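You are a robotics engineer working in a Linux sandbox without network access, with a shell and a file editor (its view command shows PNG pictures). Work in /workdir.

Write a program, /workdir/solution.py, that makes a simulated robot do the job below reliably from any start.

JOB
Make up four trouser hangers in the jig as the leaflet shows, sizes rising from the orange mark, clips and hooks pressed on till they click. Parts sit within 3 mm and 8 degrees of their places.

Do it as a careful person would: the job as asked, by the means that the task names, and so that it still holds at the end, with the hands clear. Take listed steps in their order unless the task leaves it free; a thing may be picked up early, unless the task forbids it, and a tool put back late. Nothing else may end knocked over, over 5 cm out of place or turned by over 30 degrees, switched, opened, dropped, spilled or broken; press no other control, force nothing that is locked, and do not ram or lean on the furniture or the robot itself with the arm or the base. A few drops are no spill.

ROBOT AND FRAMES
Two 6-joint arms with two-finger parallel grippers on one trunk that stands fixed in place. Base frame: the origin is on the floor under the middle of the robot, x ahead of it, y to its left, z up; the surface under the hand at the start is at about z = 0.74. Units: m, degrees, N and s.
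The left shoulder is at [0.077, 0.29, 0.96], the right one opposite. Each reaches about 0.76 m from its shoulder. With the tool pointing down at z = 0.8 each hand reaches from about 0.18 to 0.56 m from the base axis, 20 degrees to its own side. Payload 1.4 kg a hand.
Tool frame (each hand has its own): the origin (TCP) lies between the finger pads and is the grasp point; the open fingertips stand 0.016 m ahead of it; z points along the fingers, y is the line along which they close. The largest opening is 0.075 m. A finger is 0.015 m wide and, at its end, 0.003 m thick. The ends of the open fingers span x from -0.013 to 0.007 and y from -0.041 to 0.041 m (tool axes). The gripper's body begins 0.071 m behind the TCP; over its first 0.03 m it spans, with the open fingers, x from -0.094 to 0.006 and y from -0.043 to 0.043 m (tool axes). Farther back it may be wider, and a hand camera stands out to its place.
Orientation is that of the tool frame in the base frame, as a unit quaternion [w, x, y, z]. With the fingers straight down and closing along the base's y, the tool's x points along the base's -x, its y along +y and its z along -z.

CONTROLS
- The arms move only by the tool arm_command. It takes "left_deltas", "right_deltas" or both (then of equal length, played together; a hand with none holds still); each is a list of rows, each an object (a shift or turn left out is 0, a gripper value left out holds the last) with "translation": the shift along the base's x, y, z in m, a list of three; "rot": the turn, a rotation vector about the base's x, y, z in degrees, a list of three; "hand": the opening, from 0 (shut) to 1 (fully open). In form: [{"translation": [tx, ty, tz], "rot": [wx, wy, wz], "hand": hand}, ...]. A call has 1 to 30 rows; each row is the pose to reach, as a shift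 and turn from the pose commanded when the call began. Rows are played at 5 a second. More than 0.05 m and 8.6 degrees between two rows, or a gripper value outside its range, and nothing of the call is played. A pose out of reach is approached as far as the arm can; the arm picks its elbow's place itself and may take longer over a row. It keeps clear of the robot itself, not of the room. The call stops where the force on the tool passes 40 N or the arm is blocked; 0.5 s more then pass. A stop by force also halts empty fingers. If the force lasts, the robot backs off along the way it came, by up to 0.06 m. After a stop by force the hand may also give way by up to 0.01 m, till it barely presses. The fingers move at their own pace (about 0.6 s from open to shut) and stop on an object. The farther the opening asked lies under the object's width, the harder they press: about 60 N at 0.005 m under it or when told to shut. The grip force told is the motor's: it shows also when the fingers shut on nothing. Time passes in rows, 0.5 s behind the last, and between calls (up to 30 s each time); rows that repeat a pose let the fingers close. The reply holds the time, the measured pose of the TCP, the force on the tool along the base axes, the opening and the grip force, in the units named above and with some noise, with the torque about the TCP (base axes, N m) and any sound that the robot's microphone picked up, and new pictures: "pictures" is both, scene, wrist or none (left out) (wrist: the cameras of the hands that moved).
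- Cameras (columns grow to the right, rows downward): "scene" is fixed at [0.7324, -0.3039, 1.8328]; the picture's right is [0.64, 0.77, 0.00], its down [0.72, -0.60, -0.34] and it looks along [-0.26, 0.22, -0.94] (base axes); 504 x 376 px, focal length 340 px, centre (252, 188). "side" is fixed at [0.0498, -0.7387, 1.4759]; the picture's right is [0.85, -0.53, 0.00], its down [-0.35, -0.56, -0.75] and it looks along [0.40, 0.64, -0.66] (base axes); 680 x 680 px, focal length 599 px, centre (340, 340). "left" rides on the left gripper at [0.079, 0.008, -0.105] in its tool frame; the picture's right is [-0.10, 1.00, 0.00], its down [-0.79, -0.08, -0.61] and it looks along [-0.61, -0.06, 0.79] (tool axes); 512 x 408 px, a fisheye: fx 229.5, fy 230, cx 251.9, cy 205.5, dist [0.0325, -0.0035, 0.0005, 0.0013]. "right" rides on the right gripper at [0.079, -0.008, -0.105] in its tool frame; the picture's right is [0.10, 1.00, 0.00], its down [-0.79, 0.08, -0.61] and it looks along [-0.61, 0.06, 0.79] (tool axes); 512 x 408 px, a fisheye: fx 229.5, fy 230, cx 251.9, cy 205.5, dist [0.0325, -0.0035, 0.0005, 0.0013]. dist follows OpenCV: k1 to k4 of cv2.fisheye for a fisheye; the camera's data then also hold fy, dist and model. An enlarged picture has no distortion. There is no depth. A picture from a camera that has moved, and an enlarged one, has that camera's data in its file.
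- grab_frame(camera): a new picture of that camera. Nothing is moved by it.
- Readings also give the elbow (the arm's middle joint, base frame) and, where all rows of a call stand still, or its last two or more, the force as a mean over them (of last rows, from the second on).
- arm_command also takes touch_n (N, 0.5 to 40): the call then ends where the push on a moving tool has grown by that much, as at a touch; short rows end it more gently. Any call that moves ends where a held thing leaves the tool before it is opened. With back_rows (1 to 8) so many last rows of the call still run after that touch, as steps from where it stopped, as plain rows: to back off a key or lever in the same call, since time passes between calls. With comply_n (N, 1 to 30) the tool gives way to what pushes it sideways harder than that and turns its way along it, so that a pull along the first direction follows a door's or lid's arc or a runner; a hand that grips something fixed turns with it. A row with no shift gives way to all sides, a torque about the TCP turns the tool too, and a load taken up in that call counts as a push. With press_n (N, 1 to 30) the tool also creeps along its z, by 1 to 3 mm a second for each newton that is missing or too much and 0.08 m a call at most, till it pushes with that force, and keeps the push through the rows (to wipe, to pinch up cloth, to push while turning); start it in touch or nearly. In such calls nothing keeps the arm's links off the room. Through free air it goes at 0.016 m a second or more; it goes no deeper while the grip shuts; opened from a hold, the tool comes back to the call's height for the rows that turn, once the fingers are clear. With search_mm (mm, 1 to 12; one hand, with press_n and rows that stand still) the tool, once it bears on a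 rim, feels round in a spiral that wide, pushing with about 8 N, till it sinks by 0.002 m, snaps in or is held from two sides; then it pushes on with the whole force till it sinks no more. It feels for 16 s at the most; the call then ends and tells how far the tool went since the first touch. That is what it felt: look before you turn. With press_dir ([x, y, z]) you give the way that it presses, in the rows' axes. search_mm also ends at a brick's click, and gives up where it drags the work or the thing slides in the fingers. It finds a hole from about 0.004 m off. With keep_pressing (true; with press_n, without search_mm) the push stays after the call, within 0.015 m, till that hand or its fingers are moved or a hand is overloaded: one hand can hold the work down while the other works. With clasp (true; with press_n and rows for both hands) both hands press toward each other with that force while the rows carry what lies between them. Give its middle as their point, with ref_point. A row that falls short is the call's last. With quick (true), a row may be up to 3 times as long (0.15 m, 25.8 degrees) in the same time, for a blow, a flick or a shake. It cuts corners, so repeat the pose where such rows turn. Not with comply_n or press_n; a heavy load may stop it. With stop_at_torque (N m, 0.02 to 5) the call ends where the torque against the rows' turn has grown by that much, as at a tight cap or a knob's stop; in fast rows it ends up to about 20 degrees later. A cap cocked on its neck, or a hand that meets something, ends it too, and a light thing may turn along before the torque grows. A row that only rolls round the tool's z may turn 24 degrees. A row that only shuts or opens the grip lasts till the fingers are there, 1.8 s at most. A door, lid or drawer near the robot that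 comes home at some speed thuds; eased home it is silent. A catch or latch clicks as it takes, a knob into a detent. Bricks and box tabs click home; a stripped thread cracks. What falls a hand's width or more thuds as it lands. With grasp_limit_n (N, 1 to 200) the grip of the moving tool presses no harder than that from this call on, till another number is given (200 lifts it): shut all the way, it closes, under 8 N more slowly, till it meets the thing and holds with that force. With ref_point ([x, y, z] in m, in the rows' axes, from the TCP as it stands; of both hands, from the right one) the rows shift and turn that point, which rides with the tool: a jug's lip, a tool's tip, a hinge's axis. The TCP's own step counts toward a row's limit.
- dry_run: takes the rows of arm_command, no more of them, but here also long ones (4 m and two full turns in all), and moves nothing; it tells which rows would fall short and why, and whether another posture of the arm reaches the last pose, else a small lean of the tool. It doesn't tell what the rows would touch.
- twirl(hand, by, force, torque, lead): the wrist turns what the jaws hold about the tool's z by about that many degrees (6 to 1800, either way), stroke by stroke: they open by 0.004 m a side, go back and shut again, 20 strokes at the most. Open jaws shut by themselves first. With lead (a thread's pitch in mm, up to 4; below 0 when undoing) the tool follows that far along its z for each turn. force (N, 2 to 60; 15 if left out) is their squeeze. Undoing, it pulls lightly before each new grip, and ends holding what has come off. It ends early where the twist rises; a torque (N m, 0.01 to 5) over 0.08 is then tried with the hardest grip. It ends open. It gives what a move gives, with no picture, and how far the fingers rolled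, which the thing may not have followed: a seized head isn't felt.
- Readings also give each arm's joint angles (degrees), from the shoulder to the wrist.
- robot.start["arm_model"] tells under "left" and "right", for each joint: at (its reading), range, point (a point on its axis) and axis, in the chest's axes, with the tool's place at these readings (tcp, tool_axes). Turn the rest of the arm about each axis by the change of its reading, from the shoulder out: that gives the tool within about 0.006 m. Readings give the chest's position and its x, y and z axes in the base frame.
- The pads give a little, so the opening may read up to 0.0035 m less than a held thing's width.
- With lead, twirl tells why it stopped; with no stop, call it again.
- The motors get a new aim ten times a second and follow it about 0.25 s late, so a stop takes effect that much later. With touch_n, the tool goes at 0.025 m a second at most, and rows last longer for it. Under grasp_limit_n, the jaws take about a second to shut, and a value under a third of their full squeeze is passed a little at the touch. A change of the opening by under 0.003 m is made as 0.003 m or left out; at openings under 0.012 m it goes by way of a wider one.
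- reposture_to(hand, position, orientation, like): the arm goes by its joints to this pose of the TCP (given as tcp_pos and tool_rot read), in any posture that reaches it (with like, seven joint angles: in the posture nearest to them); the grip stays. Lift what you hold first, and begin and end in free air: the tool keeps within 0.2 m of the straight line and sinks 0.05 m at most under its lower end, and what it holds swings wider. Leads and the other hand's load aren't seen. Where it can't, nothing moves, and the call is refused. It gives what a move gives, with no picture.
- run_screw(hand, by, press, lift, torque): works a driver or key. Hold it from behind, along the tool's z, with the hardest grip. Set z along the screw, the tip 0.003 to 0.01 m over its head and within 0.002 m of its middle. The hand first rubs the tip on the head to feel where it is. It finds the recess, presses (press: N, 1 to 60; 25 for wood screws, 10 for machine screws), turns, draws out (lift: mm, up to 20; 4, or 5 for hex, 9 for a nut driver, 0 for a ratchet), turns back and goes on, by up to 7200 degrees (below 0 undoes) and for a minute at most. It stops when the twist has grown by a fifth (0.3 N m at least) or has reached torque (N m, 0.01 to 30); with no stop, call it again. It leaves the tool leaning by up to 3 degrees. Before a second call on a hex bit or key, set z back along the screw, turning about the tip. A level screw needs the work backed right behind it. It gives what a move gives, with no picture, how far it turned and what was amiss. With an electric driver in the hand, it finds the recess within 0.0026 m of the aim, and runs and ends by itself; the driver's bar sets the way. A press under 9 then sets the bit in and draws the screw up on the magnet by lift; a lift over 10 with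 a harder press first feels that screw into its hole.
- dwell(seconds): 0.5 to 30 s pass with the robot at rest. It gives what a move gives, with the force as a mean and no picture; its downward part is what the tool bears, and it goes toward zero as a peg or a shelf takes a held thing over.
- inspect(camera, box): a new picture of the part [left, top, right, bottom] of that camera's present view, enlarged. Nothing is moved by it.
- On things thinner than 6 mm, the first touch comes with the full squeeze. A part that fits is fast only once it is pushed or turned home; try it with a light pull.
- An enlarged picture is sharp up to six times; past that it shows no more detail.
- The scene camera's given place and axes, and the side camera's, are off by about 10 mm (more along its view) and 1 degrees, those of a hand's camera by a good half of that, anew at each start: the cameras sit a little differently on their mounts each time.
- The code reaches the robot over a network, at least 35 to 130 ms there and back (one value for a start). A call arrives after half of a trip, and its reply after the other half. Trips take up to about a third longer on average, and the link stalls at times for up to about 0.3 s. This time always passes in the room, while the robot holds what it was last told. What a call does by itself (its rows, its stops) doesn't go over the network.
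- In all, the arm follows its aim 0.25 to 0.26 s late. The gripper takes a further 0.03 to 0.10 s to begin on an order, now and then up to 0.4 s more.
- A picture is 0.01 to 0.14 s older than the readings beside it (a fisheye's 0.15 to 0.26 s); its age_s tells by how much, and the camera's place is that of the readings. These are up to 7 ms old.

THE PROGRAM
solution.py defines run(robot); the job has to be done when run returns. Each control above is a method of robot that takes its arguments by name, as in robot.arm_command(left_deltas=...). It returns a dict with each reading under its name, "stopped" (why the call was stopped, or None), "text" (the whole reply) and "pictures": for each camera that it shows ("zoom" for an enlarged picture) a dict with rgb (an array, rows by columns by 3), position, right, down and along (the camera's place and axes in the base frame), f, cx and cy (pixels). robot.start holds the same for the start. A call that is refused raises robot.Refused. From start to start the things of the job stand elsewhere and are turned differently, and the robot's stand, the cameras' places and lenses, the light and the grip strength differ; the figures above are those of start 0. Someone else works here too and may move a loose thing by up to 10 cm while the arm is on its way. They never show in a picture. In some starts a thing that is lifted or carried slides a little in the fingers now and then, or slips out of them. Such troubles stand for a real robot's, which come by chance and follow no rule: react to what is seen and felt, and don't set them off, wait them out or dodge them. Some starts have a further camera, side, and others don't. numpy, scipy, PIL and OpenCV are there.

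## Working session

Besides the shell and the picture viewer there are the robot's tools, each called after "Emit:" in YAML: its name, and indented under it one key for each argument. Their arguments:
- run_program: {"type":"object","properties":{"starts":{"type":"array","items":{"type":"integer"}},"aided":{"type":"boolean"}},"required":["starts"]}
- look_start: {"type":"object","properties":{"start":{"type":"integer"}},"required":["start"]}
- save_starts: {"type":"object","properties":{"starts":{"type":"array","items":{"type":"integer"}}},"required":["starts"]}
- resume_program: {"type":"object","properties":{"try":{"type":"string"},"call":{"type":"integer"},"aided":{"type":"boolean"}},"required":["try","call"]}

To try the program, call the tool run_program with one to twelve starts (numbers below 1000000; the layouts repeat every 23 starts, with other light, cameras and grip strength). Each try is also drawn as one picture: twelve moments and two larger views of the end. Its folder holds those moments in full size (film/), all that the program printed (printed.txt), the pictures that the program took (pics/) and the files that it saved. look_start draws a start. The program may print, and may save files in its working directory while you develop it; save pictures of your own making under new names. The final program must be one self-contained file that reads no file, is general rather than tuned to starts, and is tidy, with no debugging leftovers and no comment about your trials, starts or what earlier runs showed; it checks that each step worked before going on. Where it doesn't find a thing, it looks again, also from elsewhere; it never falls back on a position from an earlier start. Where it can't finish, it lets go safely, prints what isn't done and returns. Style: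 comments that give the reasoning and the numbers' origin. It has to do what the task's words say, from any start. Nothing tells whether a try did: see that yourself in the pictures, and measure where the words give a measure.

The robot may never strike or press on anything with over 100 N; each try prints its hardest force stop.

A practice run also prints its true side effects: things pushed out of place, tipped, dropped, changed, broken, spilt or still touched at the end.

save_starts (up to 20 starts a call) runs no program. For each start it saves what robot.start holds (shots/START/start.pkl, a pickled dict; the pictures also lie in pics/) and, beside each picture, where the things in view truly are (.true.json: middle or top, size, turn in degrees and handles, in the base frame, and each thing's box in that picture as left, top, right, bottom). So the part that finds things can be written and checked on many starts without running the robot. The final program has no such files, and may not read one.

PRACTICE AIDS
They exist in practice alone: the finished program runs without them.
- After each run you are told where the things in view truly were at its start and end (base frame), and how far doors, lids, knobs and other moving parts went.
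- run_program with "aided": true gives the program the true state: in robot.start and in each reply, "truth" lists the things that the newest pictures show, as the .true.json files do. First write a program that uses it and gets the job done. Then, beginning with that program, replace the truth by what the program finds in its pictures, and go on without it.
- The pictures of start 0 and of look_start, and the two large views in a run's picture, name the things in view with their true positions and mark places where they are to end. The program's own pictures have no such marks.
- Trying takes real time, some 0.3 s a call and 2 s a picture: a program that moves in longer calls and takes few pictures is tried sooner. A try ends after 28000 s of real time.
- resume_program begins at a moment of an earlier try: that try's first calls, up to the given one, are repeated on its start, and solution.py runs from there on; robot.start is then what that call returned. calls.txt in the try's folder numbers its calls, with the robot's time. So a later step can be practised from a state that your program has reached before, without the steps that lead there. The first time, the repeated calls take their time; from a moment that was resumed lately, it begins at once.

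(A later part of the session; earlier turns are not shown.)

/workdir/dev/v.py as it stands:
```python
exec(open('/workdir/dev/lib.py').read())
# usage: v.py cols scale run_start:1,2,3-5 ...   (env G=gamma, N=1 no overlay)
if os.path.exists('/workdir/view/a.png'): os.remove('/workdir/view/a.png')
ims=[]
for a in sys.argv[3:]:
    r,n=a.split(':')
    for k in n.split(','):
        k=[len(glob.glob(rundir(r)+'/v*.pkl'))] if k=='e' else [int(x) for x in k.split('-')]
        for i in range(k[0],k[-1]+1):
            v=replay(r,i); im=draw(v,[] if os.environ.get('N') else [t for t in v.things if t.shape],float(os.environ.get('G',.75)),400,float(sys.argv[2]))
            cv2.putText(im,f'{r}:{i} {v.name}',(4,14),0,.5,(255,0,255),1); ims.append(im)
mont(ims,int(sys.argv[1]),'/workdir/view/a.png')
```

```bash
cd /workdir; cat src/arm.py src/cell.py
```

```text
# ---------------------------------------------------------------- cameras and arms
def camera_pose(picture):
    u, _, v = np.linalg.svd(np.array([picture['right'], picture['down'], picture['along']]).T)
    return pose(u @ v, picture['position'])


class Trouble(Exception):
    """A step did not work out."""


class DeadEnd(Exception):
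    """The job cannot be finished."""


class Link:
    """The robot, with its newest readings."""

    def __init__(self, robot):
        self.robot, self.read, self.lenses = robot, dict(robot.start), robot.start['pictures']
        self.clicks = 0

    def call(self, name, **arguments):
        try:
            reply = getattr(self.robot, name)(**arguments)
        except self.robot.Refused as refusal:
            raise Trouble(f'the robot refused a call ({refusal})') from None
        self.read.update(reply)
        # A part snaps as it goes home, and pops if it comes off again.
        heard = ' '.join(line for line in reply['text'].split('\n') if line.startswith('heard'))
        self.clicks += heard.count('snap') + heard.count('click') - heard.count('pop')
        return reply

    def enlarge(self, camera, T, points, margin):
        """A picture of the points and a margin round them, from the camera thought to be at T."""
        lens = self.lenses[camera]
        c = apply(inv(T), np.atleast_2d(points))
        far = norm(c, axis=1)[:, None]
        sideways = np.cross(c, [0, 1, 0]) / far
        c = np.vstack([c + s * margin * d for s in (-1, 1) for d in (sideways, np.cross(c, sideways) / far)])
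        if 'dist' in lens:
            r = np.hypot(c[:, 0], c[:, 1]) + 1e-9
            angle = np.minimum(np.arctan2(r, c[:, 2]), 62 * DEG)
            flat = c[:, :2] * (angle * (1 + lens['dist'][0] * angle ** 2) / r)[:, None]
            # An enlarged picture is rectified, so the corners of a wide one would take up most of it.
            flat = np.clip(flat, [-0.62, -0.8], [0.62, 0.7])
        else:
            flat = c[:, :2] / c[:, 2:]
        pixels = flat * lens['f'] + [lens['cx'], lens['cy']]
        size = np.array(lens['rgb'].shape[1::-1])
        low = np.clip(np.floor(pixels.min(0)), 0, size - 30)
        high = np.clip(np.ceil(pixels.max(0)), low + 30, size)
        return self.call('inspect', camera=camera, box=[int(v) for v in (*low, *high)])['pictures']['zoom']


class Arm:
    STIFFNESS = np.array([330, 435, 370, 14, 14, 14])
    # Unknowns: camera shift and turn on its mount, joint zeros, sag of four joints, shift of the base.
    DOUBT = np.r_[[0.005] * 3, [0.4 * DEG] * 3, np.array([1.5, 1, 1, 2.5, 2.5, 3]) * DEG,
                  np.array([0.06, 0.15, 0.3, 0.3]) * DEG, 0.02, 0.02, 0.004, 0.7 * DEG, 0.7 * DEG]

    def __init__(self, link, side):
        self.link, self.side = link, side
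        self.errors, self.errors_cov = np.zeros(len(self.DOUBT)), np.diag(self.DOUBT ** 2)
        self.nominal_mount = inv(self.reading()[1]) @ camera_pose(link.lenses[side])
        self.load = self.held = self.balance = None

    def get(self, name):
        return self.link.read[f'{self.side}_{name}']

    def reading(self):
        """Joint angles and tool pose as read. The position is told more finely than the angles."""
        q = joints_of(self.side, self.get('joint angles'))
        return q, pose(fk(self.side, q)[:3, :3], self.get('tcp_pos'))

    def bent(self, q, errors):
        """How far the joints truly are from their readings: a zero error, and sag under the links' weight."""
        points, axes, T = chain(self.side, q)
        centres = np.array([*(points[1:4] + points[2:5]) / 2, apply(T, [-0.044, 0, -0.11])])
        weights = -9.81 * np.array([1.5, 1.0, 0.5, 1.1])
        levers = np.array([weights[j:] @ (centres[j:] - points[j + 1]) for j in range(4)])
        torques = axes[1:5, 0] * levers[:, 1] - axes[1:5, 1] * levers[:, 0]
        return errors[6:12] + np.r_[0, errors[12:16] * torques, 0]

    def footing(self, errors):
        return pose(rot([*errors[19:], 0]), BASE[self.side] + errors[16:19]) @ pose(None, -BASE[self.side])

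    def true_pose(self, q, errors=None):
        errors = self.errors if errors is None else errors
        return self.footing(errors) @ fk(self.side, q + self.bent(q, errors))

    def tool(self, errors=None):
        q, T = self.reading()
        true = self.true_pose(q, errors)
        true[:3, 3] += T[:3, 3] - fk(self.side, q)[:3, 3]
        return true

    def mount(self, errors=None):
        return nudged(self.nominal_mount, (self.errors if errors is None else errors)[:6])

    def camera(self, errors=None):
        return self.tool(errors) @ self.mount(errors)

    def posture(self, T):
        """Roughly the readings at which the tool is at T, for one pose or many."""
        return ik(self.side, inv(self.footing(self.errors)) @ T) - self.errors[6:12]

    def ease(self, *poses):
        return np.minimum.reduce([leeway(self.posture(T)) for T in poses])

    def joints_for(self, T):
        """The readings at which the tool truly is at T."""
        q = self.posture(T)
        if leeway(q) < -3:
            raise Trouble('a pose is out of reach')
        return np.clip(q + self.errors[6:12] - self.bent(q, self.errors), LOW, HIGH)

    def slope(self, predict, errors):
        here = predict(errors)
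        return np.array([pose_error(predict(errors + d), here) for d in 1e-4 * np.eye(len(errors))]).T / 1e-4

    def learn(self, predict, seen, cov):
        """Kalman update of the arm's errors from one measured pose."""
        errors = self.errors
        for _ in range(2):
            H = self.slope(predict, errors)
            gain = self.errors_cov @ H.T @ np.linalg.inv(H @ self.errors_cov @ H.T + cov)
            errors = self.errors + gain @ (pose_error(seen, predict(errors)) + H @ (errors - self.errors))
        self.errors, self.errors_cov = errors, self.errors_cov - gain @ H @ self.errors_cov

    def hand_things(self, T):
        half = self.get('finger_gap') / 2
        return [Thing(shape, T @ pose(None, (0, y, 0))) for shape, y in zip([*FINGERS, PALM], (-half, half, 0))]

    def look(self, points, margin, cov=None):
        """A picture is a quarter of a second old, so it only counts if the hand is at rest."""
        for _ in range(3):
            T = self.camera()
            time.sleep(0.3)
            picture = self.link.enlarge(self.side, T, points, margin)
            if norm(pose_error(self.camera(), T) * np.repeat([1, 0.2], 3)) < 0.0007:
                break
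            say('NOTE moving', pose_error(self.camera(), T) * U)  #D
        view = View(picture, T, spread(1.0, 0.25) if cov is None else cov)
        view.screens, view.balance = [*self.hand_things(self.tool()), Thing(PLATE, np.eye(4))], self.balance
        return view

    def send(self, poses, origin, opening=None, **options):
        """Play poses (as read) as rows, which count from `origin`. Tells what kept the arm back, if anything."""
        hand = {} if opening is None else {'hand': float(np.clip(opening / 0.075, 0, 1))}
        rows = [{'translation': d[:3].tolist(), 'rot': (d[3:] / DEG).tolist(), **hand}
                for d in (pose_error(T, origin) for T in poses)]
        reply = self.link.call('arm_command', **{self.side + '_deltas': rows}, **options)
        return reply['stopped'] or ('a pose is out of reach' if 'out of reach' in reply['text'] else None)

    def follow(self, waypoints, pace=1.0, **options):
        """Go through joint readings, in rows of at most 36 mm and 7 degrees times `pace`, easing in and out."""
        q, origin = self.reading()
        fine = [origin]
        for goal in waypoints:
            n = int(np.abs(goal - q).max() / DEG) + 1
            fine += [fk(self.side, q + (goal - q) * (k + 1) / n) for k in range(n)]
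            q = goal
        moves = np.array([pose_error(b, a) for a, b in zip(fine, fine[1:])])
        cost = np.maximum(norm(moves[:, :3], axis=1) / 0.036, norm(moves[:, 3:], axis=1) / (7 * DEG))
        total = np.r_[0, np.cumsum(cost + 1e-9)]
        n = int(total[-1] / pace) + (3 if total[-1] > 0.15 else 1)
        sizes = np.minimum(1, np.minimum(np.arange(n) + 1, np.arange(n)[::-1] + 0.6) / 2)
        poses = []
        for at in np.cumsum(sizes) / sizes.sum() * total[-1]:
            k = min(np.searchsorted(total, at) - 1, len(moves) - 1)
            poses.append(nudged(fine[k], moves[k] * (at - total[k]) / (total[k + 1] - total[k])))
        poses += poses[-1:] * (1 + (n > 8))
        for k in range(0, len(poses), 30):
            stopped = self.send(poses[k:k + 30], origin, **options)
            origin = poses[k:k + 30][-1]
            if stopped:
                raise Trouble(f'the {self.side} arm was stopped ({stopped})')

    def line(self, T, pace=0.35, **options):
        """Take the tool straight to the true pose T."""
        here = self.tool()
        d = pose_error(T, here)
        n = int(max(norm(d[:3]) / 0.008, norm(d[3:]) / (3 * DEG))) + 1
        waypoints = [self.joints_for(nudged(here, d * (k + 1) / n)) for k in range(n)]
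        self.follow(waypoints, pace, **options)

    def reach(self, T):
        """Like `line`, but slowly and no farther than to a touch. Tells whether the way was free."""
        try:
            self.line(T, touch_n=15)
        except Trouble:
            return False
        return True

    def settle(self, T, within, tries=3):
        """Friction leaves the tool a millimetre or two off: send the rest until the readings agree."""
        goal = fk(self.side, self.joints_for(T))
        for _ in range(tries):
            now = self.reading()[1]
            d = pose_error(goal, now)
            # Friction alone shows as up to 12 N; beyond that the tool bears on something.
            if norm(d[:3]) < within and norm(d[3:]) < DEG or norm(self.get('wrist_force')) > 12:
                break
            if self.send([nudged(now, d * np.repeat([0.9, 0.9 if norm(d[3:]) > 0.6 * DEG else 0], 3))], now):
                break

    def grip(self, opening, force=None, rows=1):
        now = self.reading()[1]
        self.send([now] * rows, now, opening, **({} if force is None else {'grasp_limit_n': force}))
        return self.get('finger_gap')

    def close(self, force):
        """Under 8 N the jaws close slowly, so they do not flick a light part away; then they squeeze."""
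        self.grip(0, 6)
        return self.grip(0, force, rows=2)

    def feel(self):
        """Let the robot feel round for a hole under the held part. Its own search gets over the joints' friction."""
        now = self.reading()[1]
        self.send([now] * 3, now, press_n=3, search_mm=4, press_dir=[0, 0, -1])

    def give(self, q, point=(0, 0, 0)):
        """How far each joint's spring gives for each newton with which a point of the tool's frame pushes down."""
        return jacobian(self.side, q, apply(fk(self.side, q), point)).T @ -UP / self.STIFFNESS

    def press(self, point):
        """Push straight down with a point of the tool's frame, ever harder, until something clicks. Tells the force.

        The wrist is so soft that a lower aim alone would swing the fingers sideways. So each joint is sent just as
        far ahead as its spring will give under the force. Play in the joints takes up a third of that again.
        """
        q, origin = self.reading()
        clicks, aims, force = self.link.clicks, [origin], 0
        # The stiffest fit takes about 25 N, and at 40 N the robot stops by itself.
        while self.link.clicks == clicks and len(aims) < 16 and force < 32:
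            aim = fk(self.side, q + 4 * len(aims) * self.give(q, point))
            if self.send([aim] * 2, aims[-1]):
                break
            aims.append(aim)
            force = self.get('wrist_force')[2]
            say('press', 4 * len(aims) - 4, (apply(self.reading()[1], point) - apply(origin, point)) * 1000, self.get('wrist_force'))  #D
        # After a stop the robot has taken the aim back itself.
        if not self.link.read['stopped']:
            self.send(aims[:0:-1] or aims, aims[-1])
        return force

# ---------------------------------------------------------------- moving about and looking
class Cell:
    """The two arms, the fixture and the parts as far as they are known."""

    def __init__(self, robot):
        self.link = Link(robot)
        self.arms = [Arm(self.link, side) for side in ('left', 'right')]
        self.parts, self.jig, self.dice = [], None, np.random.default_rng(0)

    def other(self, arm):
        return self.arms[arm is self.arms[0]]

    def space(self, but=None):
        return Space(self.jig, [p for p in self.parts if all(p is not arm.load for arm in self.arms)], but)

    def screens(self, arm, but=None):
        """What may hide things from an arm's camera, besides its own hand."""
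        other = self.other(arm)
        return [Thing(JIG, self.jig), *other.hand_things(other.tool()), *(p for p in self.parts if p is not but)]

    def outline(self, arm, q):
        """Points on an arm's hand and its load in the posture q."""
        T = arm.true_pose(q)
        points = hand_points(T, arm.get('finger_gap'))[::4]
        return np.vstack([points, apply(T @ inv(arm.held.grip), arm.load.kind.coarse[::3])]) if arm.load else points

    def ways(self, arm, start, goal):
        """Paths to try: the tool goes straight, then in ever higher arches, then by random detours."""
        share = np.linspace(0, 1, int(np.abs(goal - start).max() / (5 * DEG)) + 8)[:, None]
        plain = start + share * (goal - start)
        a, b = fk(arm.side, start)[:3, 3], fk(arm.side, goal)[:3, 3]
        for height in (0, 0.025, 0.05, 0.09, 0.15):
            path = plain.copy()
            for q, aim in zip(path, a + share * (b - a) + height * np.minimum(1, 6 * share * (1 - share)) * UP):
                for _ in range(3):
                    at = fk(arm.side, q)[:3, 3]
                    J = jacobian(arm.side, q, at)[:, :3]
                    change = np.linalg.solve(J.T @ J + 0.004 * np.eye(3), J.T @ (aim - at))
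                    q[:3] = np.clip(q[:3] + change, LOW[:3], HIGH[:3])
            yield path
        for size in np.linspace(5, 50, 200) * DEG:
            detour = np.sin(share * math.pi * [1, 2]) @ (self.dice.normal(size=(2, 6)) * [[size], [size / 3]])
            yield np.clip(plain + detour, LOW, HIGH)

    def travel(self, arm, goal, opening=None, ask=True):
        """Take an arm to the posture `goal` on a path that touches nothing. With `ask` the other arm may make way."""
        other, space, start = self.other(arm), self.space(), arm.reading()[0]
        balls, hand = link_centres(other.side, other.reading()[0]), cKDTree(self.outline(other, other.reading()[0]))

        def room(q):
            points, own = self.outline(arm, q), link_centres(arm.side, q)
            from_things = min(space.gaps(points).min(), space.gaps(own[8:], 0.08).min() - 0.04)
            from_other = min(distances(hand, points, 0.06).min(), cdist(balls, points).min() - 0.05,
< truncated lines 301-327 >
...     goal = parked(arm.side, heading)
        if np.abs(arm.reading()[0] - goal).max() > 4 * DEG:
            self.travel(arm, goal, ask=False)

    def viewpoints(self, arm, target, near, far):
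        """Reachable tool poses with the target in the hand camera's view, above the fingers, and the rays' slants."""
        angles = self.dice.uniform([-180, -55, -40], [180, 20, 40], (1500, 3))
        tools = np.tile(np.eye(4), (len(angles), 1, 1))
        tools[:, :3, :3] = Rotation.from_euler('ZYX', angles, degrees=True).as_matrix() @ DOWN
        rays = tools[:, :3, :3] @ ry(-14 * DEG) @ Z
        eyes = target - rays * self.dice.uniform(near, far, (len(rays), 1))
        tools[:, :3, 3] = eyes - tools[:, :3, :3] @ arm.mount()[:3, 3]
        good = (arm.ease(tools) > 6) & (tools[:, 2, 3] > BOARD_TOP + 0.06) & (tools[:, 0, 3] > 0.2)
        return tools[good], np.arccos(-rays[good, 2])

    def measure_mount(self, arm):
        """Where the hand camera sits, from the fingers that it sees at three openings."""
        cov = arm.errors_cov[:6, :6]
        for opening in (0.07, 0.008, 0.03):
            arm.grip(opening, rows=3)
            tips = [(0, s * (opening / 2 + 0.008), 0.016) for s in (-1, 1)]
            view = arm.look(apply(arm.tool(), [*tips, (0, 0, -0.03)]), 0.012)
            view.T, view.cov, view.screens = arm.mount(), cov + spread(0.3, 0.05), []
            fingers = Shape([np.array(p) + [0, s * opening * 500, 0] for s in (-1, 1) for p in finger_pieces(s)[:2]])
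            quality = Fit(view).observe(view, Thing(fingers, np.eye(4)), most=500)
            arm.errors[:6], cov = pose_error(view.T, arm.nominal_mount), view.cov
            say('mount', arm.side, round(quality, 2), arm.errors[:6] * U)  #D
        arm.errors_cov[:6, :6] = cov

    def sight_jig(self, arm, first=False, surprise=40):
        """Learn the arm's errors from its present view of the jig, unless it is too great a surprise (chi squared)."""
        fixture, H = Thing(JIG, self.jig), arm.slope(arm.camera, arm.errors)
        doubt = H @ arm.errors_cov @ H.T + spread(1.2, 0.3)
        view = arm.look(apply(self.jig, JIG_CORNERS), 0.05 if first else 0.015, 2 * doubt)
        view.screens += self.screens(arm)[1:]
        if first:
            # Centimetres may be missing as yet: the orange strip gives a better beginning.
            view.T = self.jig @ inv(spot_jig(view)[0]) @ view.T
            fixture.cov = spread((6, 6, 10), (3, 3, 2))
            Fit(fixture).observe(view, fixture, need=0.2, most=500)
            view.T, view.cov, fixture.T = self.jig @ inv(fixture.T) @ view.T, spread(4, 1), self.jig
        quality = Fit(view).observe(view, fixture, most=600)
        off = pose_error(view.T, arm.camera())
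        say('jig', arm.side, round(quality, 2), off * U, round(off @ np.linalg.solve(doubt + view.cov, off))); shot(view, [fixture], 'jig')  #D
        if quality < 0.38 or off @ np.linalg.solve(doubt + view.cov, off) > surprise:
            return None
        arm.learn(arm.camera, view.T, view.cov + spread(0.45, 0.1))
        return view

    def calibrate(self, arm):
        """Look at the jig from postures that tell most about the arm's errors."""
        def worth(T):
            q = arm.posture(T)
            H = arm.slope(lambda errors: arm.true_pose(q, errors) @ arm.mount(errors), arm.errors)
            return np.linalg.slogdet(H @ arm.errors_cov @ H.T + spread(0.5, 0.12))[1]

        floors, space = [], self.space()
        for _ in range(12):
            tools, slants = self.viewpoints(arm, self.jig[:3, 3], 0.25 if floors else 0.33, 0.38)
            tools = tools[slants < 47 * DEG] if floors else tools[np.argsort(slants)[:20]]
            tools = (T for T in tools if T[2, 3] > BOARD_TOP + 0.11 and roomy(space, arm, T))
            tools = list(itertools.islice(tools, 15))
            self.travel(arm, arm.posture(max(tools, key=worth) if floors else tools[0]))
            view = self.sight_jig(arm, first=not floors)
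            floors += [self.floor_colour(view)] if view else []
            if len(floors) == 6:
                balance = self.floor / np.median(floors, 0)
                arm.balance = balance / balance[1]
                return self.stand_by(arm)
        raise Trouble('a hand camera does not find the jig')

    def anchor(self, arm):
        """The scene camera's places are off by a centimetre or more: move the map to where this arm finds it."""
        off = np.r_[arm.errors[16:18], 0]
        self.jig, self.scene = shifted(self.jig, -off), shifted(self.scene, -off)
        for part in self.parts:
            part.T = shifted(part.T, -off)
        arm.errors[16:18] = 0

    def get_ready(self):
        for arm in self.arms:
            self.measure_mount(arm)
        self.survey()
        self.calibrate(self.arms[0])
        self.anchor(self.arms[0])
        self.calibrate(self.arms[1])
        self.take_stock()

    def floor_colour(self, view):
        grid = np.linspace(-0.07, 0.07, 9)
        colours = view.sample(view.rgb, view.project(apply(self.jig, box(grid, grid, (0.004,))))) + 1
        return np.median(colours / colours[:, 1:2], 0)

    def scene_pictures(self):
        """The scene camera's whole view and enlarged tiles of the table, each about 0.36 m wide."""
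        whole = self.link.call('grab_frame', camera='scene')['pictures']['scene']
        view = View(whole, camera_pose(whole))
        centre = (spot_jig(view)[0] if self.jig is None else self.jig)[:3, 3]
        pixels = view.project(centre + box(np.arange(-0.27, 0.24, 0.01), np.arange(-0.51, 0.52, 0.01), (0,)))
        pixels = pixels[view.inside(pixels, 0)]
        size = (0.36 * view.f / norm(view.T[:3, 3] - centre) * np.array([1, 0.75])).astype(int)
        first = pixels.min(0).astype(int)
        corners = np.minimum(first + np.unique(((pixels - first) // size).astype(int), axis=0) * size, view.size - size)
        tiles = np.c_[corners, corners + size].tolist()
        return [whole] + [self.link.call('inspect', camera='scene', box=tile)['pictures']['zoom'] for tile in tiles]

    def survey(self):
        """Find the fixture and the parts with the scene camera, the arms being out of the way."""
        for arm in self.arms:
            arm.follow([parked(arm.side, 70)])
        pictures = self.scene_pictures()

        def top_view(jig, half, pixel):
            return from_above([View(p, self.scene) for p in pictures], jig @ pose(None, (-0.02, 0, 0)), half, pixel)

        self.scene = camera_pose(pictures[0])
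        rough = spot_jig(View(pictures[0], self.scene))[0]
        ray = 0.015 * np.r_[rough[:3, 3] - self.scene[:3, 3], 0, 0, 0]
        fixture = Thing(JIG, rough, spread((3, 4, 1), 1.3) + np.outer(ray, ray))
        top = top_view(rough, (0.22, 0.47), 0.001)
        for cov in (fixture.cov, spread(1, 0.2)):
            fixture.cov = cov
            quality = Fit(fixture).observe(top, fixture, need=0.2, most=700)
            say('fixture', round(quality, 2), pose_error(fixture.T, rough) * U)  #D
        # The fixture is level: whatever tilt it shows is the camera's.
        self.jig = levelled(pose(fixture.T[:3, :3], rough[:3, 3]), BOARD_TOP)
        self.scene = self.jig @ inv(fixture.T) @ self.scene
        top = top_view(self.jig, (0.26, 0.52), 0.0008)
        top.balance = table_balance(top, self.jig)
        self.floor = self.floor_colour(top) * top.balance
        found = find_parts(top, self.jig, KINDS, top.covered)
        self.parts = [p for kind in KINDS for p in [p for p in found if p.kind is kind][:kind.count]]
        say('survey', ' '.join(p.kind.name[:2] + '%d' % (100 * p.score) for p in self.parts)); shot(top, self.parts + [Thing(JIG, self.jig)], 'survey')  #D

    def look_down(self, target, radius):
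        """A hand camera's picture of a round patch, from as straight above as an arm gets, and that arm."""
        space, options = self.space(), []
        for arm in self.arms:
            near = max(0.19, 2.2 * radius)
            tools, slants = self.viewpoints(arm, target, near, near + 0.1)
            costs = (4 * slants ** 2 + 0.25 * np.abs(arm.posture(tools) - arm.reading()[0]).max(1)
                     + 4 * norm(tools[:, :3, 3] - target, axis=1))
            for k in np.argsort(costs):
                if roomy(space, arm, tools[k]) and in_sight((tools[k] @ arm.mount())[:3, 3], target):
                    options.append((costs[k], arm, tools[k]))
                    break
        if not options:
            raise Trouble('no hand camera gets a view of a place')
        _, arm, T = min(options, key=lambda o: o[0])
        other = self.other(arm)
        sight, q = np.linspace(target, apply(T, arm.mount()[:3, 3]), 8), other.reading()[0]
        if cdist(sight, np.vstack([self.outline(other, q), link_centres(other.side, q)])).min() < radius + 0.03:
            self.stand_by(other)
        self.travel(arm, arm.posture(T), 0.06)
        return arm.look(target + np.array(lathe([(radius, 0)], 8)), 0.005), arm

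    def finds_in(self, view, centre, radius, kinds, most):
        """Loose parts that a hand camera's picture may show round a point."""
        top = from_above([view], pose(None, (*centre[:2], BOARD_TOP)), (radius + 0.01,) * 2, 0.0008)
        coarse = top.ground[::4, ::4]
        behind_hand = view.hidden(coarse.reshape(-1, 3)).reshape(coarse.shape[:2]).astype(np.uint8)
        top.balance, top.screens = view.balance, view.screens
        allowed = top.covered & (cv2.resize(cv2.dilate(behind_hand, None), top.covered.shape[::-1]) == 0)
        return find_parts(top, self.jig, kinds, allowed & ~off_table(self.jig, top.ground), most)

    def is_known(self, part, but=None):
        return any(p.kind is part.kind and p is not but and norm(p.centre() - part.centre()) < 0.012
                   and overlap(part, p) > 0.5 for p in self.parts)

    def examine(self, part):
        """Look at a loose part from close by and settle how it lies. Tells whether it is there."""
        kind, centre = part.kind, part.centre()
        radius = norm(kind.coarse - kind.centre, axis=1).max() + 0.025
        view, arm = self.look_down(centre, radius)
        if kind is BARS and norm(centre - self.jig[:3, 3]) < 0.12:
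            # What counts here is its place in the jig, which the same picture shows.
            view.cov = spread(2, 0.4)
            Fit(view).observe(view, Thing(JIG, self.jig), most=600)
        finds = self.finds_in(view, centre, radius, [kind], 4)
        tries = [Part(kind, part.T)] + [p for p in finds if norm(p.centre() - centre) < 0.03]
        if kind is CLIPS:
            tries += [Part(kind, p.flipped()) for p in tries]
        if kind is HOOKS:
            tries += [Part(kind, p.T @ pose(rz(math.pi))) for p in tries if p.T[2, 2] > 0.9]
        if kind in MARKERS:
            tries = [Part(kind, p.T if p.T[:3, 2] @ part.T[:3, 2] > 0 else p.flipped()) for p in tries]
        view.screens += self.screens(arm, part)
        poses = [p.T for p in tries]

        def tried(T, wider=1):
            each = Part(kind, T)
            each.doubt(wider * np.array([2, 2, 1.5]), wider * np.array((2, 2, 1) if kind is BARS else 4))
            each.score = each.match(view).score * (not self.is_known(each, part))
            return each

        tries = [tried(T) for T in poses]
        winner = max(tries, key=lambda p: p.score + 0.03 * (p is tries[0]))
        if winner.score < 0.45:
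            # It may lean on something, with one end up to 2 cm higher than the other.
            tilts = self.dice.normal(size=(8, 3)) * [1, 1, 0.3] * min(0.007 / (radius - 0.025), 0.3)
            poses = [shifted(turned(T, rot(tilt), apply(T, kind.centre)), 0.005 * UP) for T in poses for tilt in tilts]
            leaning = [tried(tried(T, 2).T) for T in poses]
            say('NOTE leaning', round(100 * winner.score), round(100 * max(p.score for p in leaning)))  #D
            winner = max(winner, *leaning, key=lambda p: p.score + 0.07 * (p is winner))
        # A part does not hover: if it seems to, by a little, the camera is lower than was thought.
        points = apply(winner.T, kind.coarse)
        hover = (points[:, 2] - ground(self.jig, points)).min()
        winner.T = shifted(winner.T, -hover * (0 < hover < 0.005) * UP)
        say('examine', kind.name, np.round([100 * p.score for p in tries]), (winner.centre() - centre) * 1000, 'at', apply(inv(self.jig), winner.centre()) * 1000, winner.T[2, :3], round(hover * 1000, 1)); shot(view, [winner], 'exam')  #D
        part.adopt(winner, view)
        part.hidden = view.hidden(points[::5] + 0.003 * UP).mean()
        return part.score > 0.38

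    def lacking(self):
        return [kind for kind in KINDS if sum(p.kind is kind for p in self.parts) < kind.count]

    def admit(self, part):
        """Take a find into the map, if it stands a close look. The more of it is hidden, the better it must fit."""
        if part.kind in self.lacking() and not self.is_known(part):
            say('candidate', part.kind.name, round(part.score, 2))  #D
            with contextlib.suppress(Trouble):
                if self.examine(part) and part.score > 0.38 + 0.3 * part.hidden:
                    self.parts.append(part)

    def search(self, near=None):
        """Go over the table with the hand cameras until no part is missing, beginning at a point or along the edges."""
        spots, faint = apply(self.jig, box((-0.17, 0.15, -0.02), np.linspace(-0.4, 0.425, 6), (0,))), []
        if near is not None:
            spots = sorted([np.r_[near[:2], BOARD_TOP], *spots], key=lambda spot: norm(spot - near))
        for spot in spots:
            if not self.lacking():
                return
            radius = 0.17 if BARS in self.lacking() else 0.135
            with contextlib.suppress(Trouble):
                for part in self.finds_in(self.look_down(spot, radius)[0], spot, radius, self.lacking(), 10):
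                    if part.score > 0.33:
                        self.admit(part)
                    elif not self.is_known(part):
                        faint.append(part)
        for part in sorted(faint, key=lambda p: -p.score)[:8]:
            self.admit(part)

    def take_stock(self):
        """Have a close look at what the scene camera left in doubt, and search for what it did not show."""
        # From afar the edge of the board can pass for a bar.
        for part in [p for p in self.parts if p.score < (0.6 if p.kind is BARS else 0.5)]:
            if not self.examine(part):
                self.parts.remove(part)
        self.search()


def roomy(space, arm, T):
    return (space.gaps(hand_points(T, 0.06)[::4], 0.04).min() > 0.03 and space.arm_room(arm, T) > 0.02
            and berth(arm.side, arm.posture(T), 0.06) > 0.03)


def parked(side, heading):
    """A posture with the hand drawn in above the table, swung outward by `heading` degrees."""
    return np.array([heading if side == 'left' else -heading, 15, 85, 75, 0, 0]) * DEG
```

```bash
cd /workdir; sed -n 48,82p src/cell.py; cat dev/o.sh; grep -n "=== bar 4" runs/034_start138/out.txt | head -3
```

```text
        other, space, start = self.other(arm), self.space(), arm.reading()[0]
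        balls, hand = link_centres(other.side, other.reading()[0]), cKDTree(self.outline(other, other.reading()[0]))

        def room(q):
            points, own = self.outline(arm, q), link_centres(arm.side, q)
            from_things = min(space.gaps(points).min(), space.gaps(own[8:], 0.08).min() - 0.04)
            from_other = min(distances(hand, points, 0.06).min(), cdist(balls, points).min() - 0.05,
                             cdist(own, hand.data).min() - 0.05, cdist(balls, own).min() - 0.09)
            return np.array([from_things, from_other, berth(arm.side, q, arm.get('finger_gap'))])

        ends = [(np.minimum(room(q), 1) - 0.002, fk(arm.side, q)[:3, 3]) for q in (start, goal)]

        def clear(q):
            # 18 mm from things, 40 mm from the other arm and 15 mm from the berth, but less near an end that is closer.
            at = fk(arm.side, q)[:3, 3]
            needs = [[0.018, 0.04, 0.015]] + [gap + 0.15 * norm(at - end) for gap, end in ends]
            return (room(q) > np.min(needs, 0)).all()

        may_ask = ask and not other.load
        ways = [] if may_ask and ends[1][0][1] < 0.05 else self.ways(arm, start, goal)
        for path in itertools.islice(ways, 5 if may_ask else None):
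            if all(clear(q) for q in itertools.chain(path[3::4], path, (path[1:] + path[:-1]) / 2)):
                arm.follow(path[1:], opening=opening)
                if np.abs(arm.reading()[0] - goal).max() > 5 * DEG:
                    raise Trouble(f'the {arm.side} arm fell short')
                return
        if not may_ask:
            say('nopath', arm.side, start / DEG, goal / DEG, [gap * 1000 for gap, _ in ends])  #D
            raise Trouble('there is no free path')
        self.stand_by(other, 20 if abs(other.reading()[0][0] - parked(other.side, 20)[0]) > 4 * DEG else 70)
        self.travel(arm, goal, opening, ask=False)

    def stand_by(self, arm, heading=20):
        goal = parked(arm.side, heading)
        if np.abs(arm.reading()[0] - goal).max() > 4 * DEG:
#!/bin/bash
# usage: o.sh run_start from_call [to_call]
r=${1%_*}; s=${1#*_}; f=$(ls -d /workdir/runs/$(printf %03d $r)_*start$s)/out.txt
grep -v "! .'stops so far" $f | awk -v a=${2:-0} -v b=${3:-99999} '{n=substr($1,2)+0} n>=a&&n<=b' | sed -E 's/Traceback.*File "solution.py", line ([0-9]+), in ([a-z_]+)(.*)File "solution.py", line/TB \2:\1 ../; s/[~^]{3,}//g; s/hand out of reach approached as far as the arm can: //; s/<advance<fill_seats//; s/the arm would //' | cut -c1-${W:-260}
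29:c72 p19 === bar 4
126:c245 p64 === bar 4
```

```bash
cd /workdir; for r in 138 139 147 148 150; do echo "## $r"; grep -n "===\|TROUBLE" runs/034_start$r/out.txt | cut -c1-110 | awk '{k=$0; sub(/^[^ ]* +[^ ]* +[^ ]* +/,"",k); if(k!=p)print; p=k}' | head -46; done | cut -c1-100 | head -170
```

```text
## 138
29:c72 p19 === bar 4
43:c98 p26 === bar 3
56:c125 p32 === bar 2
69:c146 p38 === bar 1
82:c168 p44 === left clip 4
101:c205 p54 TROUBLE the left clip 4 is not well seated check_seat<fit<advance<fill_seats
106:c218 p56 TROUBLE the fingers did not close on the part as planned close_on<pick<take_up<advance<
113:c229 p59 TROUBLE a clip is hard to see pick<take_up<advance<fill_seats
126:c245 p64 === bar 4
129:c247 p65 TROUBLE a bar is not where it was take_up<advance<fill_seats
133:c255 p67 TROUBLE no hand can take a bar as it lies take_up<advance<fill_seats
## 139
24:c60 p16 === bar 4
39:c95 p22 === bar 3
52:c121 p28 === bar 2
65:c141 p34 === bar 1
73:c155 p38 TROUBLE the part is not seen in the other hand hand_over<advance<fill_seats
105:c217 p54 === left clip 4
133:c272 p63 === left clip 3
141:c283 p66 TROUBLE the right arm was stopped (stopped in row 6 (right hand): the held thing left t
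151:c303 p71 TROUBLE the part is not seen in the other hand hand_over<advance<fill_seats
173:c344 p78 === left clip 2
197:c387 p87 === left clip 1
224:c431 p96 === right clip 4
249:c475 p105 === right clip 3
280:c535 p116 === right clip 2
303:c578 p125 === right clip 1
330:c627 p134 === red marker
351:c679 p144 === blue marker
365:c701 p151 === green marker
381:c729 p158 === yellow marker
384:c731 p159 TROUBLE a yellow marker is not where it was take_up<advance<fill_seats
401:c770 p167 === hook 4
413:c794 p173 TROUBLE the part is not seen in the other hand hand_over<advance<fill_seats
423:c820 p179 TROUBLE a hook is kept off its seat thread<fit<advance<fill_seats
429:c826 p183 TROUBLE a hook has turned in the fingers aim<fit<advance<fill_seats
439:c853 p189 TROUBLE a pose is out of reach joints_for<line<thread<fit<advance<fill_seats
489:c968 p201 TROUBLE a hook is not in its seat check_seat<fit<advance<fill_seats
523:c1043 p215 === hook 3
574:c1131 p227 TROUBLE the hook 3 has not clicked fit<advance<fill_seats
616:c1293 p249 TROUBLE a hook does not go in thread<fit<advance<fill_seats
632:c1323 p254 === hook 2
644:c1346 p260 TROUBLE the part is not seen in the other hand hand_over<advance<fill_seats
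659:c1373 p267 TROUBLE a hook had to be let go anyhow put_aside<advance<fill_seats
696:c1459 p282 === hook 1
698:c1462 p283 TROUBLE no hand can take a hook as it lies take_up<advance<fill_seats
## 147
27:c66 p19 === bring out clip 20
33:c74 p20 TROUBLE the right arm was stopped (stopped in row 7 (right hand): the held thing left the
63:c139 p31 === bring out clip 5.2
69:c153 p34 === bar 4
82:c179 p40 === bar 3
95:c203 p46 === bar 2
108:c223 p52 === bar 1
121:c245 p58 === left clip 4
147:c289 p68 === left clip 3
153:c295 p71 TROUBLE a clip is not where it was pick<take_up<advance<fill_seats
186:c363 p83 === left clip 2
212:c410 p92 === left clip 1
238:c455 p101 === right clip 4
263:c500 p110 === right clip 3
290:c545 p118 === right clip 2
299:c563 p122 TROUBLE the fingers did not close on the part as planned close_on<hand_over<advance<fi
344:c651 p139 === right clip 1
347:c654 p140 TROUBLE no hand can take a clip as it lies take_up<advance<fill_seats
## 148
24:c60 p16 === bring out hook 20
30:c75 p19 === bar 4
43:c97 p25 === bar 3
56:c123 p31 === bar 2
64:c133 p34 TROUBLE the left arm was stopped (stopped in row 11 (left hand): the held thing left the
71:c148 p38 TROUBLE a bar is hard to see pick<take_up<advance<fill_seats
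84:c171 p44 === bar 1
89:c177 p46 TROUBLE the hand did not get to its grasp close_on<pick<take_up<advance<fill_seats
98:c198 p50 TROUBLE the fingers did not close on the part as planned close_on<pick<take_up<advance<f
105:c208 p53 TROUBLE a bar is hard to see pick<take_up<advance<fill_seats
121:c237 p61 TROUBLE the fingers did not close on the part as planned close_on<pick<take_up<advance<
124:c242 p62 TROUBLE a bar is not where it was take_up<advance<fill_seats
128:c250 p64 TROUBLE no hand can take a bar as it lies take_up<advance<fill_seats
145:c285 p72 TROUBLE the fingers did not close on the part as planned close_on<pick<take_up<advance<
147:c291 p73 TROUBLE no hand can take a bar as it lies take_up<advance<fill_seats
## 150
26:c65 p18 === bar 4
39:c90 p24 === bar 3
52:c113 p30 === bar 2
65:c134 p36 === bar 1
78:c157 p42 === left clip 4
101:c204 p51 === left clip 3
125:c250 p60 === left clip 2
150:c294 p69 === left clip 1
176:c340 p78 === right clip 4
207:c392 p88 === right clip 3
295:c518 p100 TROUBLE the right clip 3 has not clicked fit<advance<fill_seats
311:c548 p110 TROUBLE a clip has turned in the fingers aim<fit<advance<fill_seats
335:c602 p114 TROUBLE a clip does not go in thread<fit<advance<fill_seats
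346:c632 p118 TROUBLE the left arm was stopped (stopped in row 5 (left hand): the force on the tool 
366:c693 p122 TROUBLE a clip does not go in thread<fit<advance<fill_seats
370:c699 p123 TROUBLE a clip had to be let go anyhow put_aside<advance<fill_seats
429:c793 p143 === right clip 2
455:c839 p152 === right clip 1
462:c845 p155 TROUBLE a clip is hard to see pick<take_up<advance<fill_seats
468:c856 p157 TROUBLE the fingers did not close on the part as planned close_on<pick<take_up<advance
481:c876 p162 TROUBLE a clip is hard to see pick<take_up<advance<fill_seats
504:c904 p172 TROUBLE a clip is not where it was pick<take_up<advance<fill_seats
514:c916 p176 TROUBLE a clip is hard to see pick<take_up<advance<fill_seats
523:c931 p179 TROUBLE the fingers did not close on the part as planned close_on<pick<take_up<advance
530:c941 p182 TROUBLE a clip is not where it was pick<take_up<advance<fill_seats
545:c959 p187 TROUBLE a clip is not where it was take_up<advance<fill_seats
567:c992 p195 TROUBLE the fingers did not close on the part as planned close_on<pick<take_up<advance
576:c1005 p199 TROUBLE a clip is hard to see pick<take_up<advance<fill_seats
584:c1018 p203 TROUBLE no hand can take a clip as it lies take_up<advance<fill_seats
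590:c1029 p205 TROUBLE the fingers did not close on the part as planned close_on<pick<take_up<advanc
599:c1040 p209 TROUBLE a clip is not where it was pick<take_up<advance<fill_seats
624:c1073 p218 TROUBLE no hand can take a clip as it lies take_up<advance<fill_seats
627:c1077 p219 TROUBLE a clip is not where it was take_up<advance<fill_seats
635:c1087 p222 TROUBLE no hand can take a clip as it lies take_up<advance<fill_seats
645:c1101 p226 TROUBLE a clip is not where it was take_up<advance<fill_seats
653:c1111 p229 TROUBLE no hand can take a clip as it lies take_up<advance<fill_seats
680:c1150 p240 TROUBLE the left arm was stopped (stopped in row 5 (left hand): the held thing left t
686:c1159 p242 TROUBLE no hand can take a clip as it lies take_up<advance<fill_seats
693:c1167 p245 TROUBLE a clip is hard to see pick<take_up<advance<fill_seats
```

```bash
cd /workdir; W=170 dev/o.sh 34_138 72 98; echo; W=170 dev/o.sh 34_138 168 206
```

```text
c72 p18 examine green marker [82 80] [0.8 -0.7 0.1] at [-215.1 -152.7 1.2] [-1 -0 -0] 0.8
c72 p19 NOTE flipped green marker
c72 p19 === bar 4
c74 p19 examine bar [85 84] [-3.4 3.7 0.1] at [-185.2 352.1 10.6] [-0 0 1] -0.5
c74 p20 route fit 5.9 L hold[0 0 32] w12 y-29 l45 t0
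c76 p20 pre bar [68 68] [2.3 -1.4 0.7] [0.1 -0.6 0.1]
c79 p21 closed 0.0101 0.012 [0.1 0.4 0 -0.3 0 0.1] [0.1 0.6 1.1]
c81 p21 held bar [52 54] [-0.1 0.1 0.4] [0.6 -0.3 -0.3]
c81 p22 step fit 2.8 L hold[0 0 32] w12 y-30 l45 t0
c83 p22 jig left 0.73 [2.2 -0.9 6.4 -0.8 -1.2 -0] 30
c84 p23 jig left 0.67 [-4.1 2.6 -2 0.2 0.4 0] 12
c85 p24 held bar [57 55] [0.5 -0.2 -0.1] [0 -0.6 -0.3]
c94 p25 hop [0 0 0] [-1.5 0.8 0.1] -6.7 [-1.3 1.7 2.3]
c95 p25 down [-0.2 -3.3 2.1 -1.4 0.3 0.7] [-6.9 2.3 3.4]
c98 p25 check_seat bar [51 53] [0.1 -1.7 3.6] [-2.5 -1.1 0.2]
c98 p26 seated 3.9 [-2.5 -1.1 0.2]
c98 p26 === bar 3

c168 p43 check_seat bar [79 79] [-1.2 -0.2 -0.3] [0 -0.3 0.1]
c168 p44 seated 1.3 [0 -0.3 0.1]
c168 p44 === left clip 4
c170 p44 examine clip [58 61 33 36] [-0.7 -1.3 0.2] at [-18.7 -360.6 9.3] [-1 -0 0] 0.7
c170 p45 route pass 6.7 R hold[0 0 24] w22 y9 l14 t0
c172 p45 pre clip [67 67] [1.3 0.6 -0.1] [-1.5 0.5 0.4]
c177 p46 closed 0.0214 0.022 [1.7 -1.3 0.9 -0.6 -0.3 0.3] [-0.9 -0.3 2.9]
c179 p46 held clip [58 58] [-1.4 -0.4 -1.4] [-0.6 0.8 0.2]
c179 p47 step pass 6.5 L hold[0 0 45] w22
c182 p47 offer clip [59 58] [-0.2 -4 -4.4] [1.4 0.6 0.4]
c185 p48 closed 0.0216 0.022 [0.7 0.1 -0.3 -0.4 -0.3 -0] [0.2 0.0 0.5]
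c188 p48 held clip [60 55] [-0.6 1.3 0.2] [0.1 0.3 -0.3]
c188 p49 step fit 2.2 L hold[0 0 45] w22 y0 l44 t0
c190 p49 jig left 0.79 [0.3 -1.2 1 -0.4 -0.3 -0.4] 6
c191 p50 held clip [66 62] [-0.4 0 0.2] [-0 -0.3 0.1]
c192 p51 target bar [39 47] [-2.2 -3.6 1.2] [0.2 1.7 0.2]
c198 p52 hop [0 0 0] [1.2 0.7 0.1] -5.8 [0.5 0.3 0.7]
c199 p52 down [1.6 0 10.2 -0.2 -0.2 0.1] [1.2 -1.3 0.5]
c202 p52 check_seat clip [60 59] [0.1 -1.5 3.3] [8.5 0.8 -1.5]
c205 p53 examine clip [65 34] [0.2 1.1 -0.8] at [90.4 74.6 48.9] [0 -0.1 1] 14.6
c205 p54 seated 2.5 [8.1 0.2 -1.3]
c205 p54 TROUBLE the left clip 4 is not well seated check_seat<fit
```

```bash
cd /workdir; W=190 dev/o.sh 34_148 123 210
```

```text
c123 p30 check_seat bar [78 77] [-0.2 -1.5 -0.1] [-0 -0.5 -0.3]
c123 p31 seated 1.5 [-0 -0.5 -0.3]
c123 p31 === bar 2
c125 p31 examine bar [83 83] [-2 2.5 0.2] at [-188.1 232.8 10.6] [0 -0 1] 0.6
c125 p32 route fit 0.0 L hold[0 0 32] w12 y-44 l14 t0
c127 p32 pre bar [67 68] [1.4 -0.3 0.1] [-0.6 -0.7 0.5]
c130 p33 closed 0.0101 0.012 [-0.7 -0.9 0.2 -0.3 -0.2 -0.2] [0.1 -0.1 0.7]
c132 p33 held bar [57 58] [0.2 -0.3 -0.6] [-0.2 -0.6 0.4]
c132 p34 step fit 0.0 L hold[0 0 32] w12 y-31 l15 t0
c133 p34 ! ['stopped in (left hand): the held thing left the tool
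c133 p34 TROUBLE the left arm was stopped (stopped in row 11 (left hand): the held thing left the tool; the commanded pose is now the measured one) follow<travel<fit
c139 p34 candidate bar 0.56
c141 p34 examine bar [58 59] [0.8 1.8 1] at [-46.3 34.5 15.5] [0.1 -0 1] -1.8
c143 p35 examine bar [59 58] [-0.8 0.2 1.1] at [-47.2 34.7 16.6] [0.1 -0 1] -1.7
c143 p36 route fit 0.0 L hold[0 0 32] w12 y-14 l14 t1
c146 p36 pre bar [5 6] [0 0 0] [0 0 0]
c148 p37 examine bar [55 55] [1 -2.1 0.7] at [-46.2 32.6 17.3] [0.1 -0.1 1] -3.7
c148 p38 TROUBLE a bar is hard to see pick<take_up
c152 p38 examine bar [74 74] [2.1 2 0] at [149.2 296.3 10.4] [-0 -0 1] 1.1
c152 p39 route fit 0.3 L hold[0 0 32] w12 y14 l29 t0
c154 p39 pre bar [53 53] [0 -1.3 0.7] [0.7 -0.1 -0.1]
c157 p40 closed 0.0099 0.012 [1.4 1.1 0.4 0.5 -0.2 -0] [-1.3 0.2 1.3]
c159 p40 held bar [42 43] [-3 -0.7 1.5] [-0.3 0.8 -0.5]
c159 p41 step fit 0.1 L hold[0 0 32] w12 y22 l30 t0
c161 p41 jig left 0.59 [0.3 0.8 1.2 -0.2 0.2 -0.2] 2
c162 p42 held bar [68 66] [-0.2 -0.1 0.1] [-0.1 -0.2 -0]
c167 p43 hop [0 0 0] [-0.2 0.9 0.4] -6.4 [0.1 0.5 0.0]
c168 p43 down [-0.4 0.1 -0.3 -0 -0.1 0.3] [-1.2 1.4 1.2]
c171 p43 check_seat bar [65 65] [-0.6 -0.9 -0.4] [0.2 -0.5 0.1]
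c171 p44 seated 1.1 [0.2 -0.5 0.1]
c171 p44 === bar 1
c173 p44 examine bar [62 66] [-4.1 -1.3 -1.9] at [-50.3 31.3 15.3] [0 -0 1] -1.9
c173 p45 route fit 1.5 L hold[0 0 32] w12 y-149 l-19 t-1
c176 p45 pre bar [42 49] [-3 -3.4 0.8] [1.9 -3.6 0.9]
c177 p46 ! ["stopped in (left hand): the force on the tool changed by as much as was asked
c177 p46 TROUBLE the hand did not get to its grasp close_on<pick<take_up
c182 p46 examine bar [71 69] [3.5 -0.8 0.2] at [-49.8 27.1 16.3] [0 -0.1 1] -14.4
c182 p47 route fit 1.4 R hold[0 0 32] w12 y149 l-10 t-7
c185 p47 pre bar [40 48] [-1.9 1.9 5] [-0.8 -1.1 0.6]
c188 p48 TROUBLE the hand did not get to its grasp close_on<pick<take_up
c193 p48 examine bar [2 56] [11.2 -6.3 -7] at [-40.5 22.6 14.3] [-1 0 0] 0.3
c193 p49 route pass 3.7 R hold[0 -45 9] w18 y60 l45 t-2
c195 p49 pre bar [10 45] [-6 5.1 4.2] [0.7 -2.1 4.9]
c198 p50 closed 0.0054 0.018 [0.4 0.8 -0.4 0 0.2 -0.2] [-1.2 -0.4 0.5]
c198 p50 TROUBLE the fingers did not close on the part as planned close_on<pick<take_up
c204 p50 NOTE leaning 32 46
c204 p50 examine bar [7 32] [8.8 -3.7 7.2] at [-37.8 24.1 25.8] [-1 0.1 0.2] 10.4
c204 p51 route pass 4.5 L hold[0 -45 9] w18 y-117 l0 t9
c206 p51 pre bar [8 9] [0 0 0] [0 0 0]
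c208 p52 NOTE leaning 34 48
c208 p52 examine bar [34] [-1.2 1.9 4.4] at [-39 26 30.2] [-1 0.1 0.1] 11.9
c208 p53 TROUBLE a bar is hard to see pick<take_up
```

```bash
cd /workdir; python3 dev/v.py 3 0.6 34_148:34,36,44,45,46,47,48,50,e; echo ok
```

```text
ok
```

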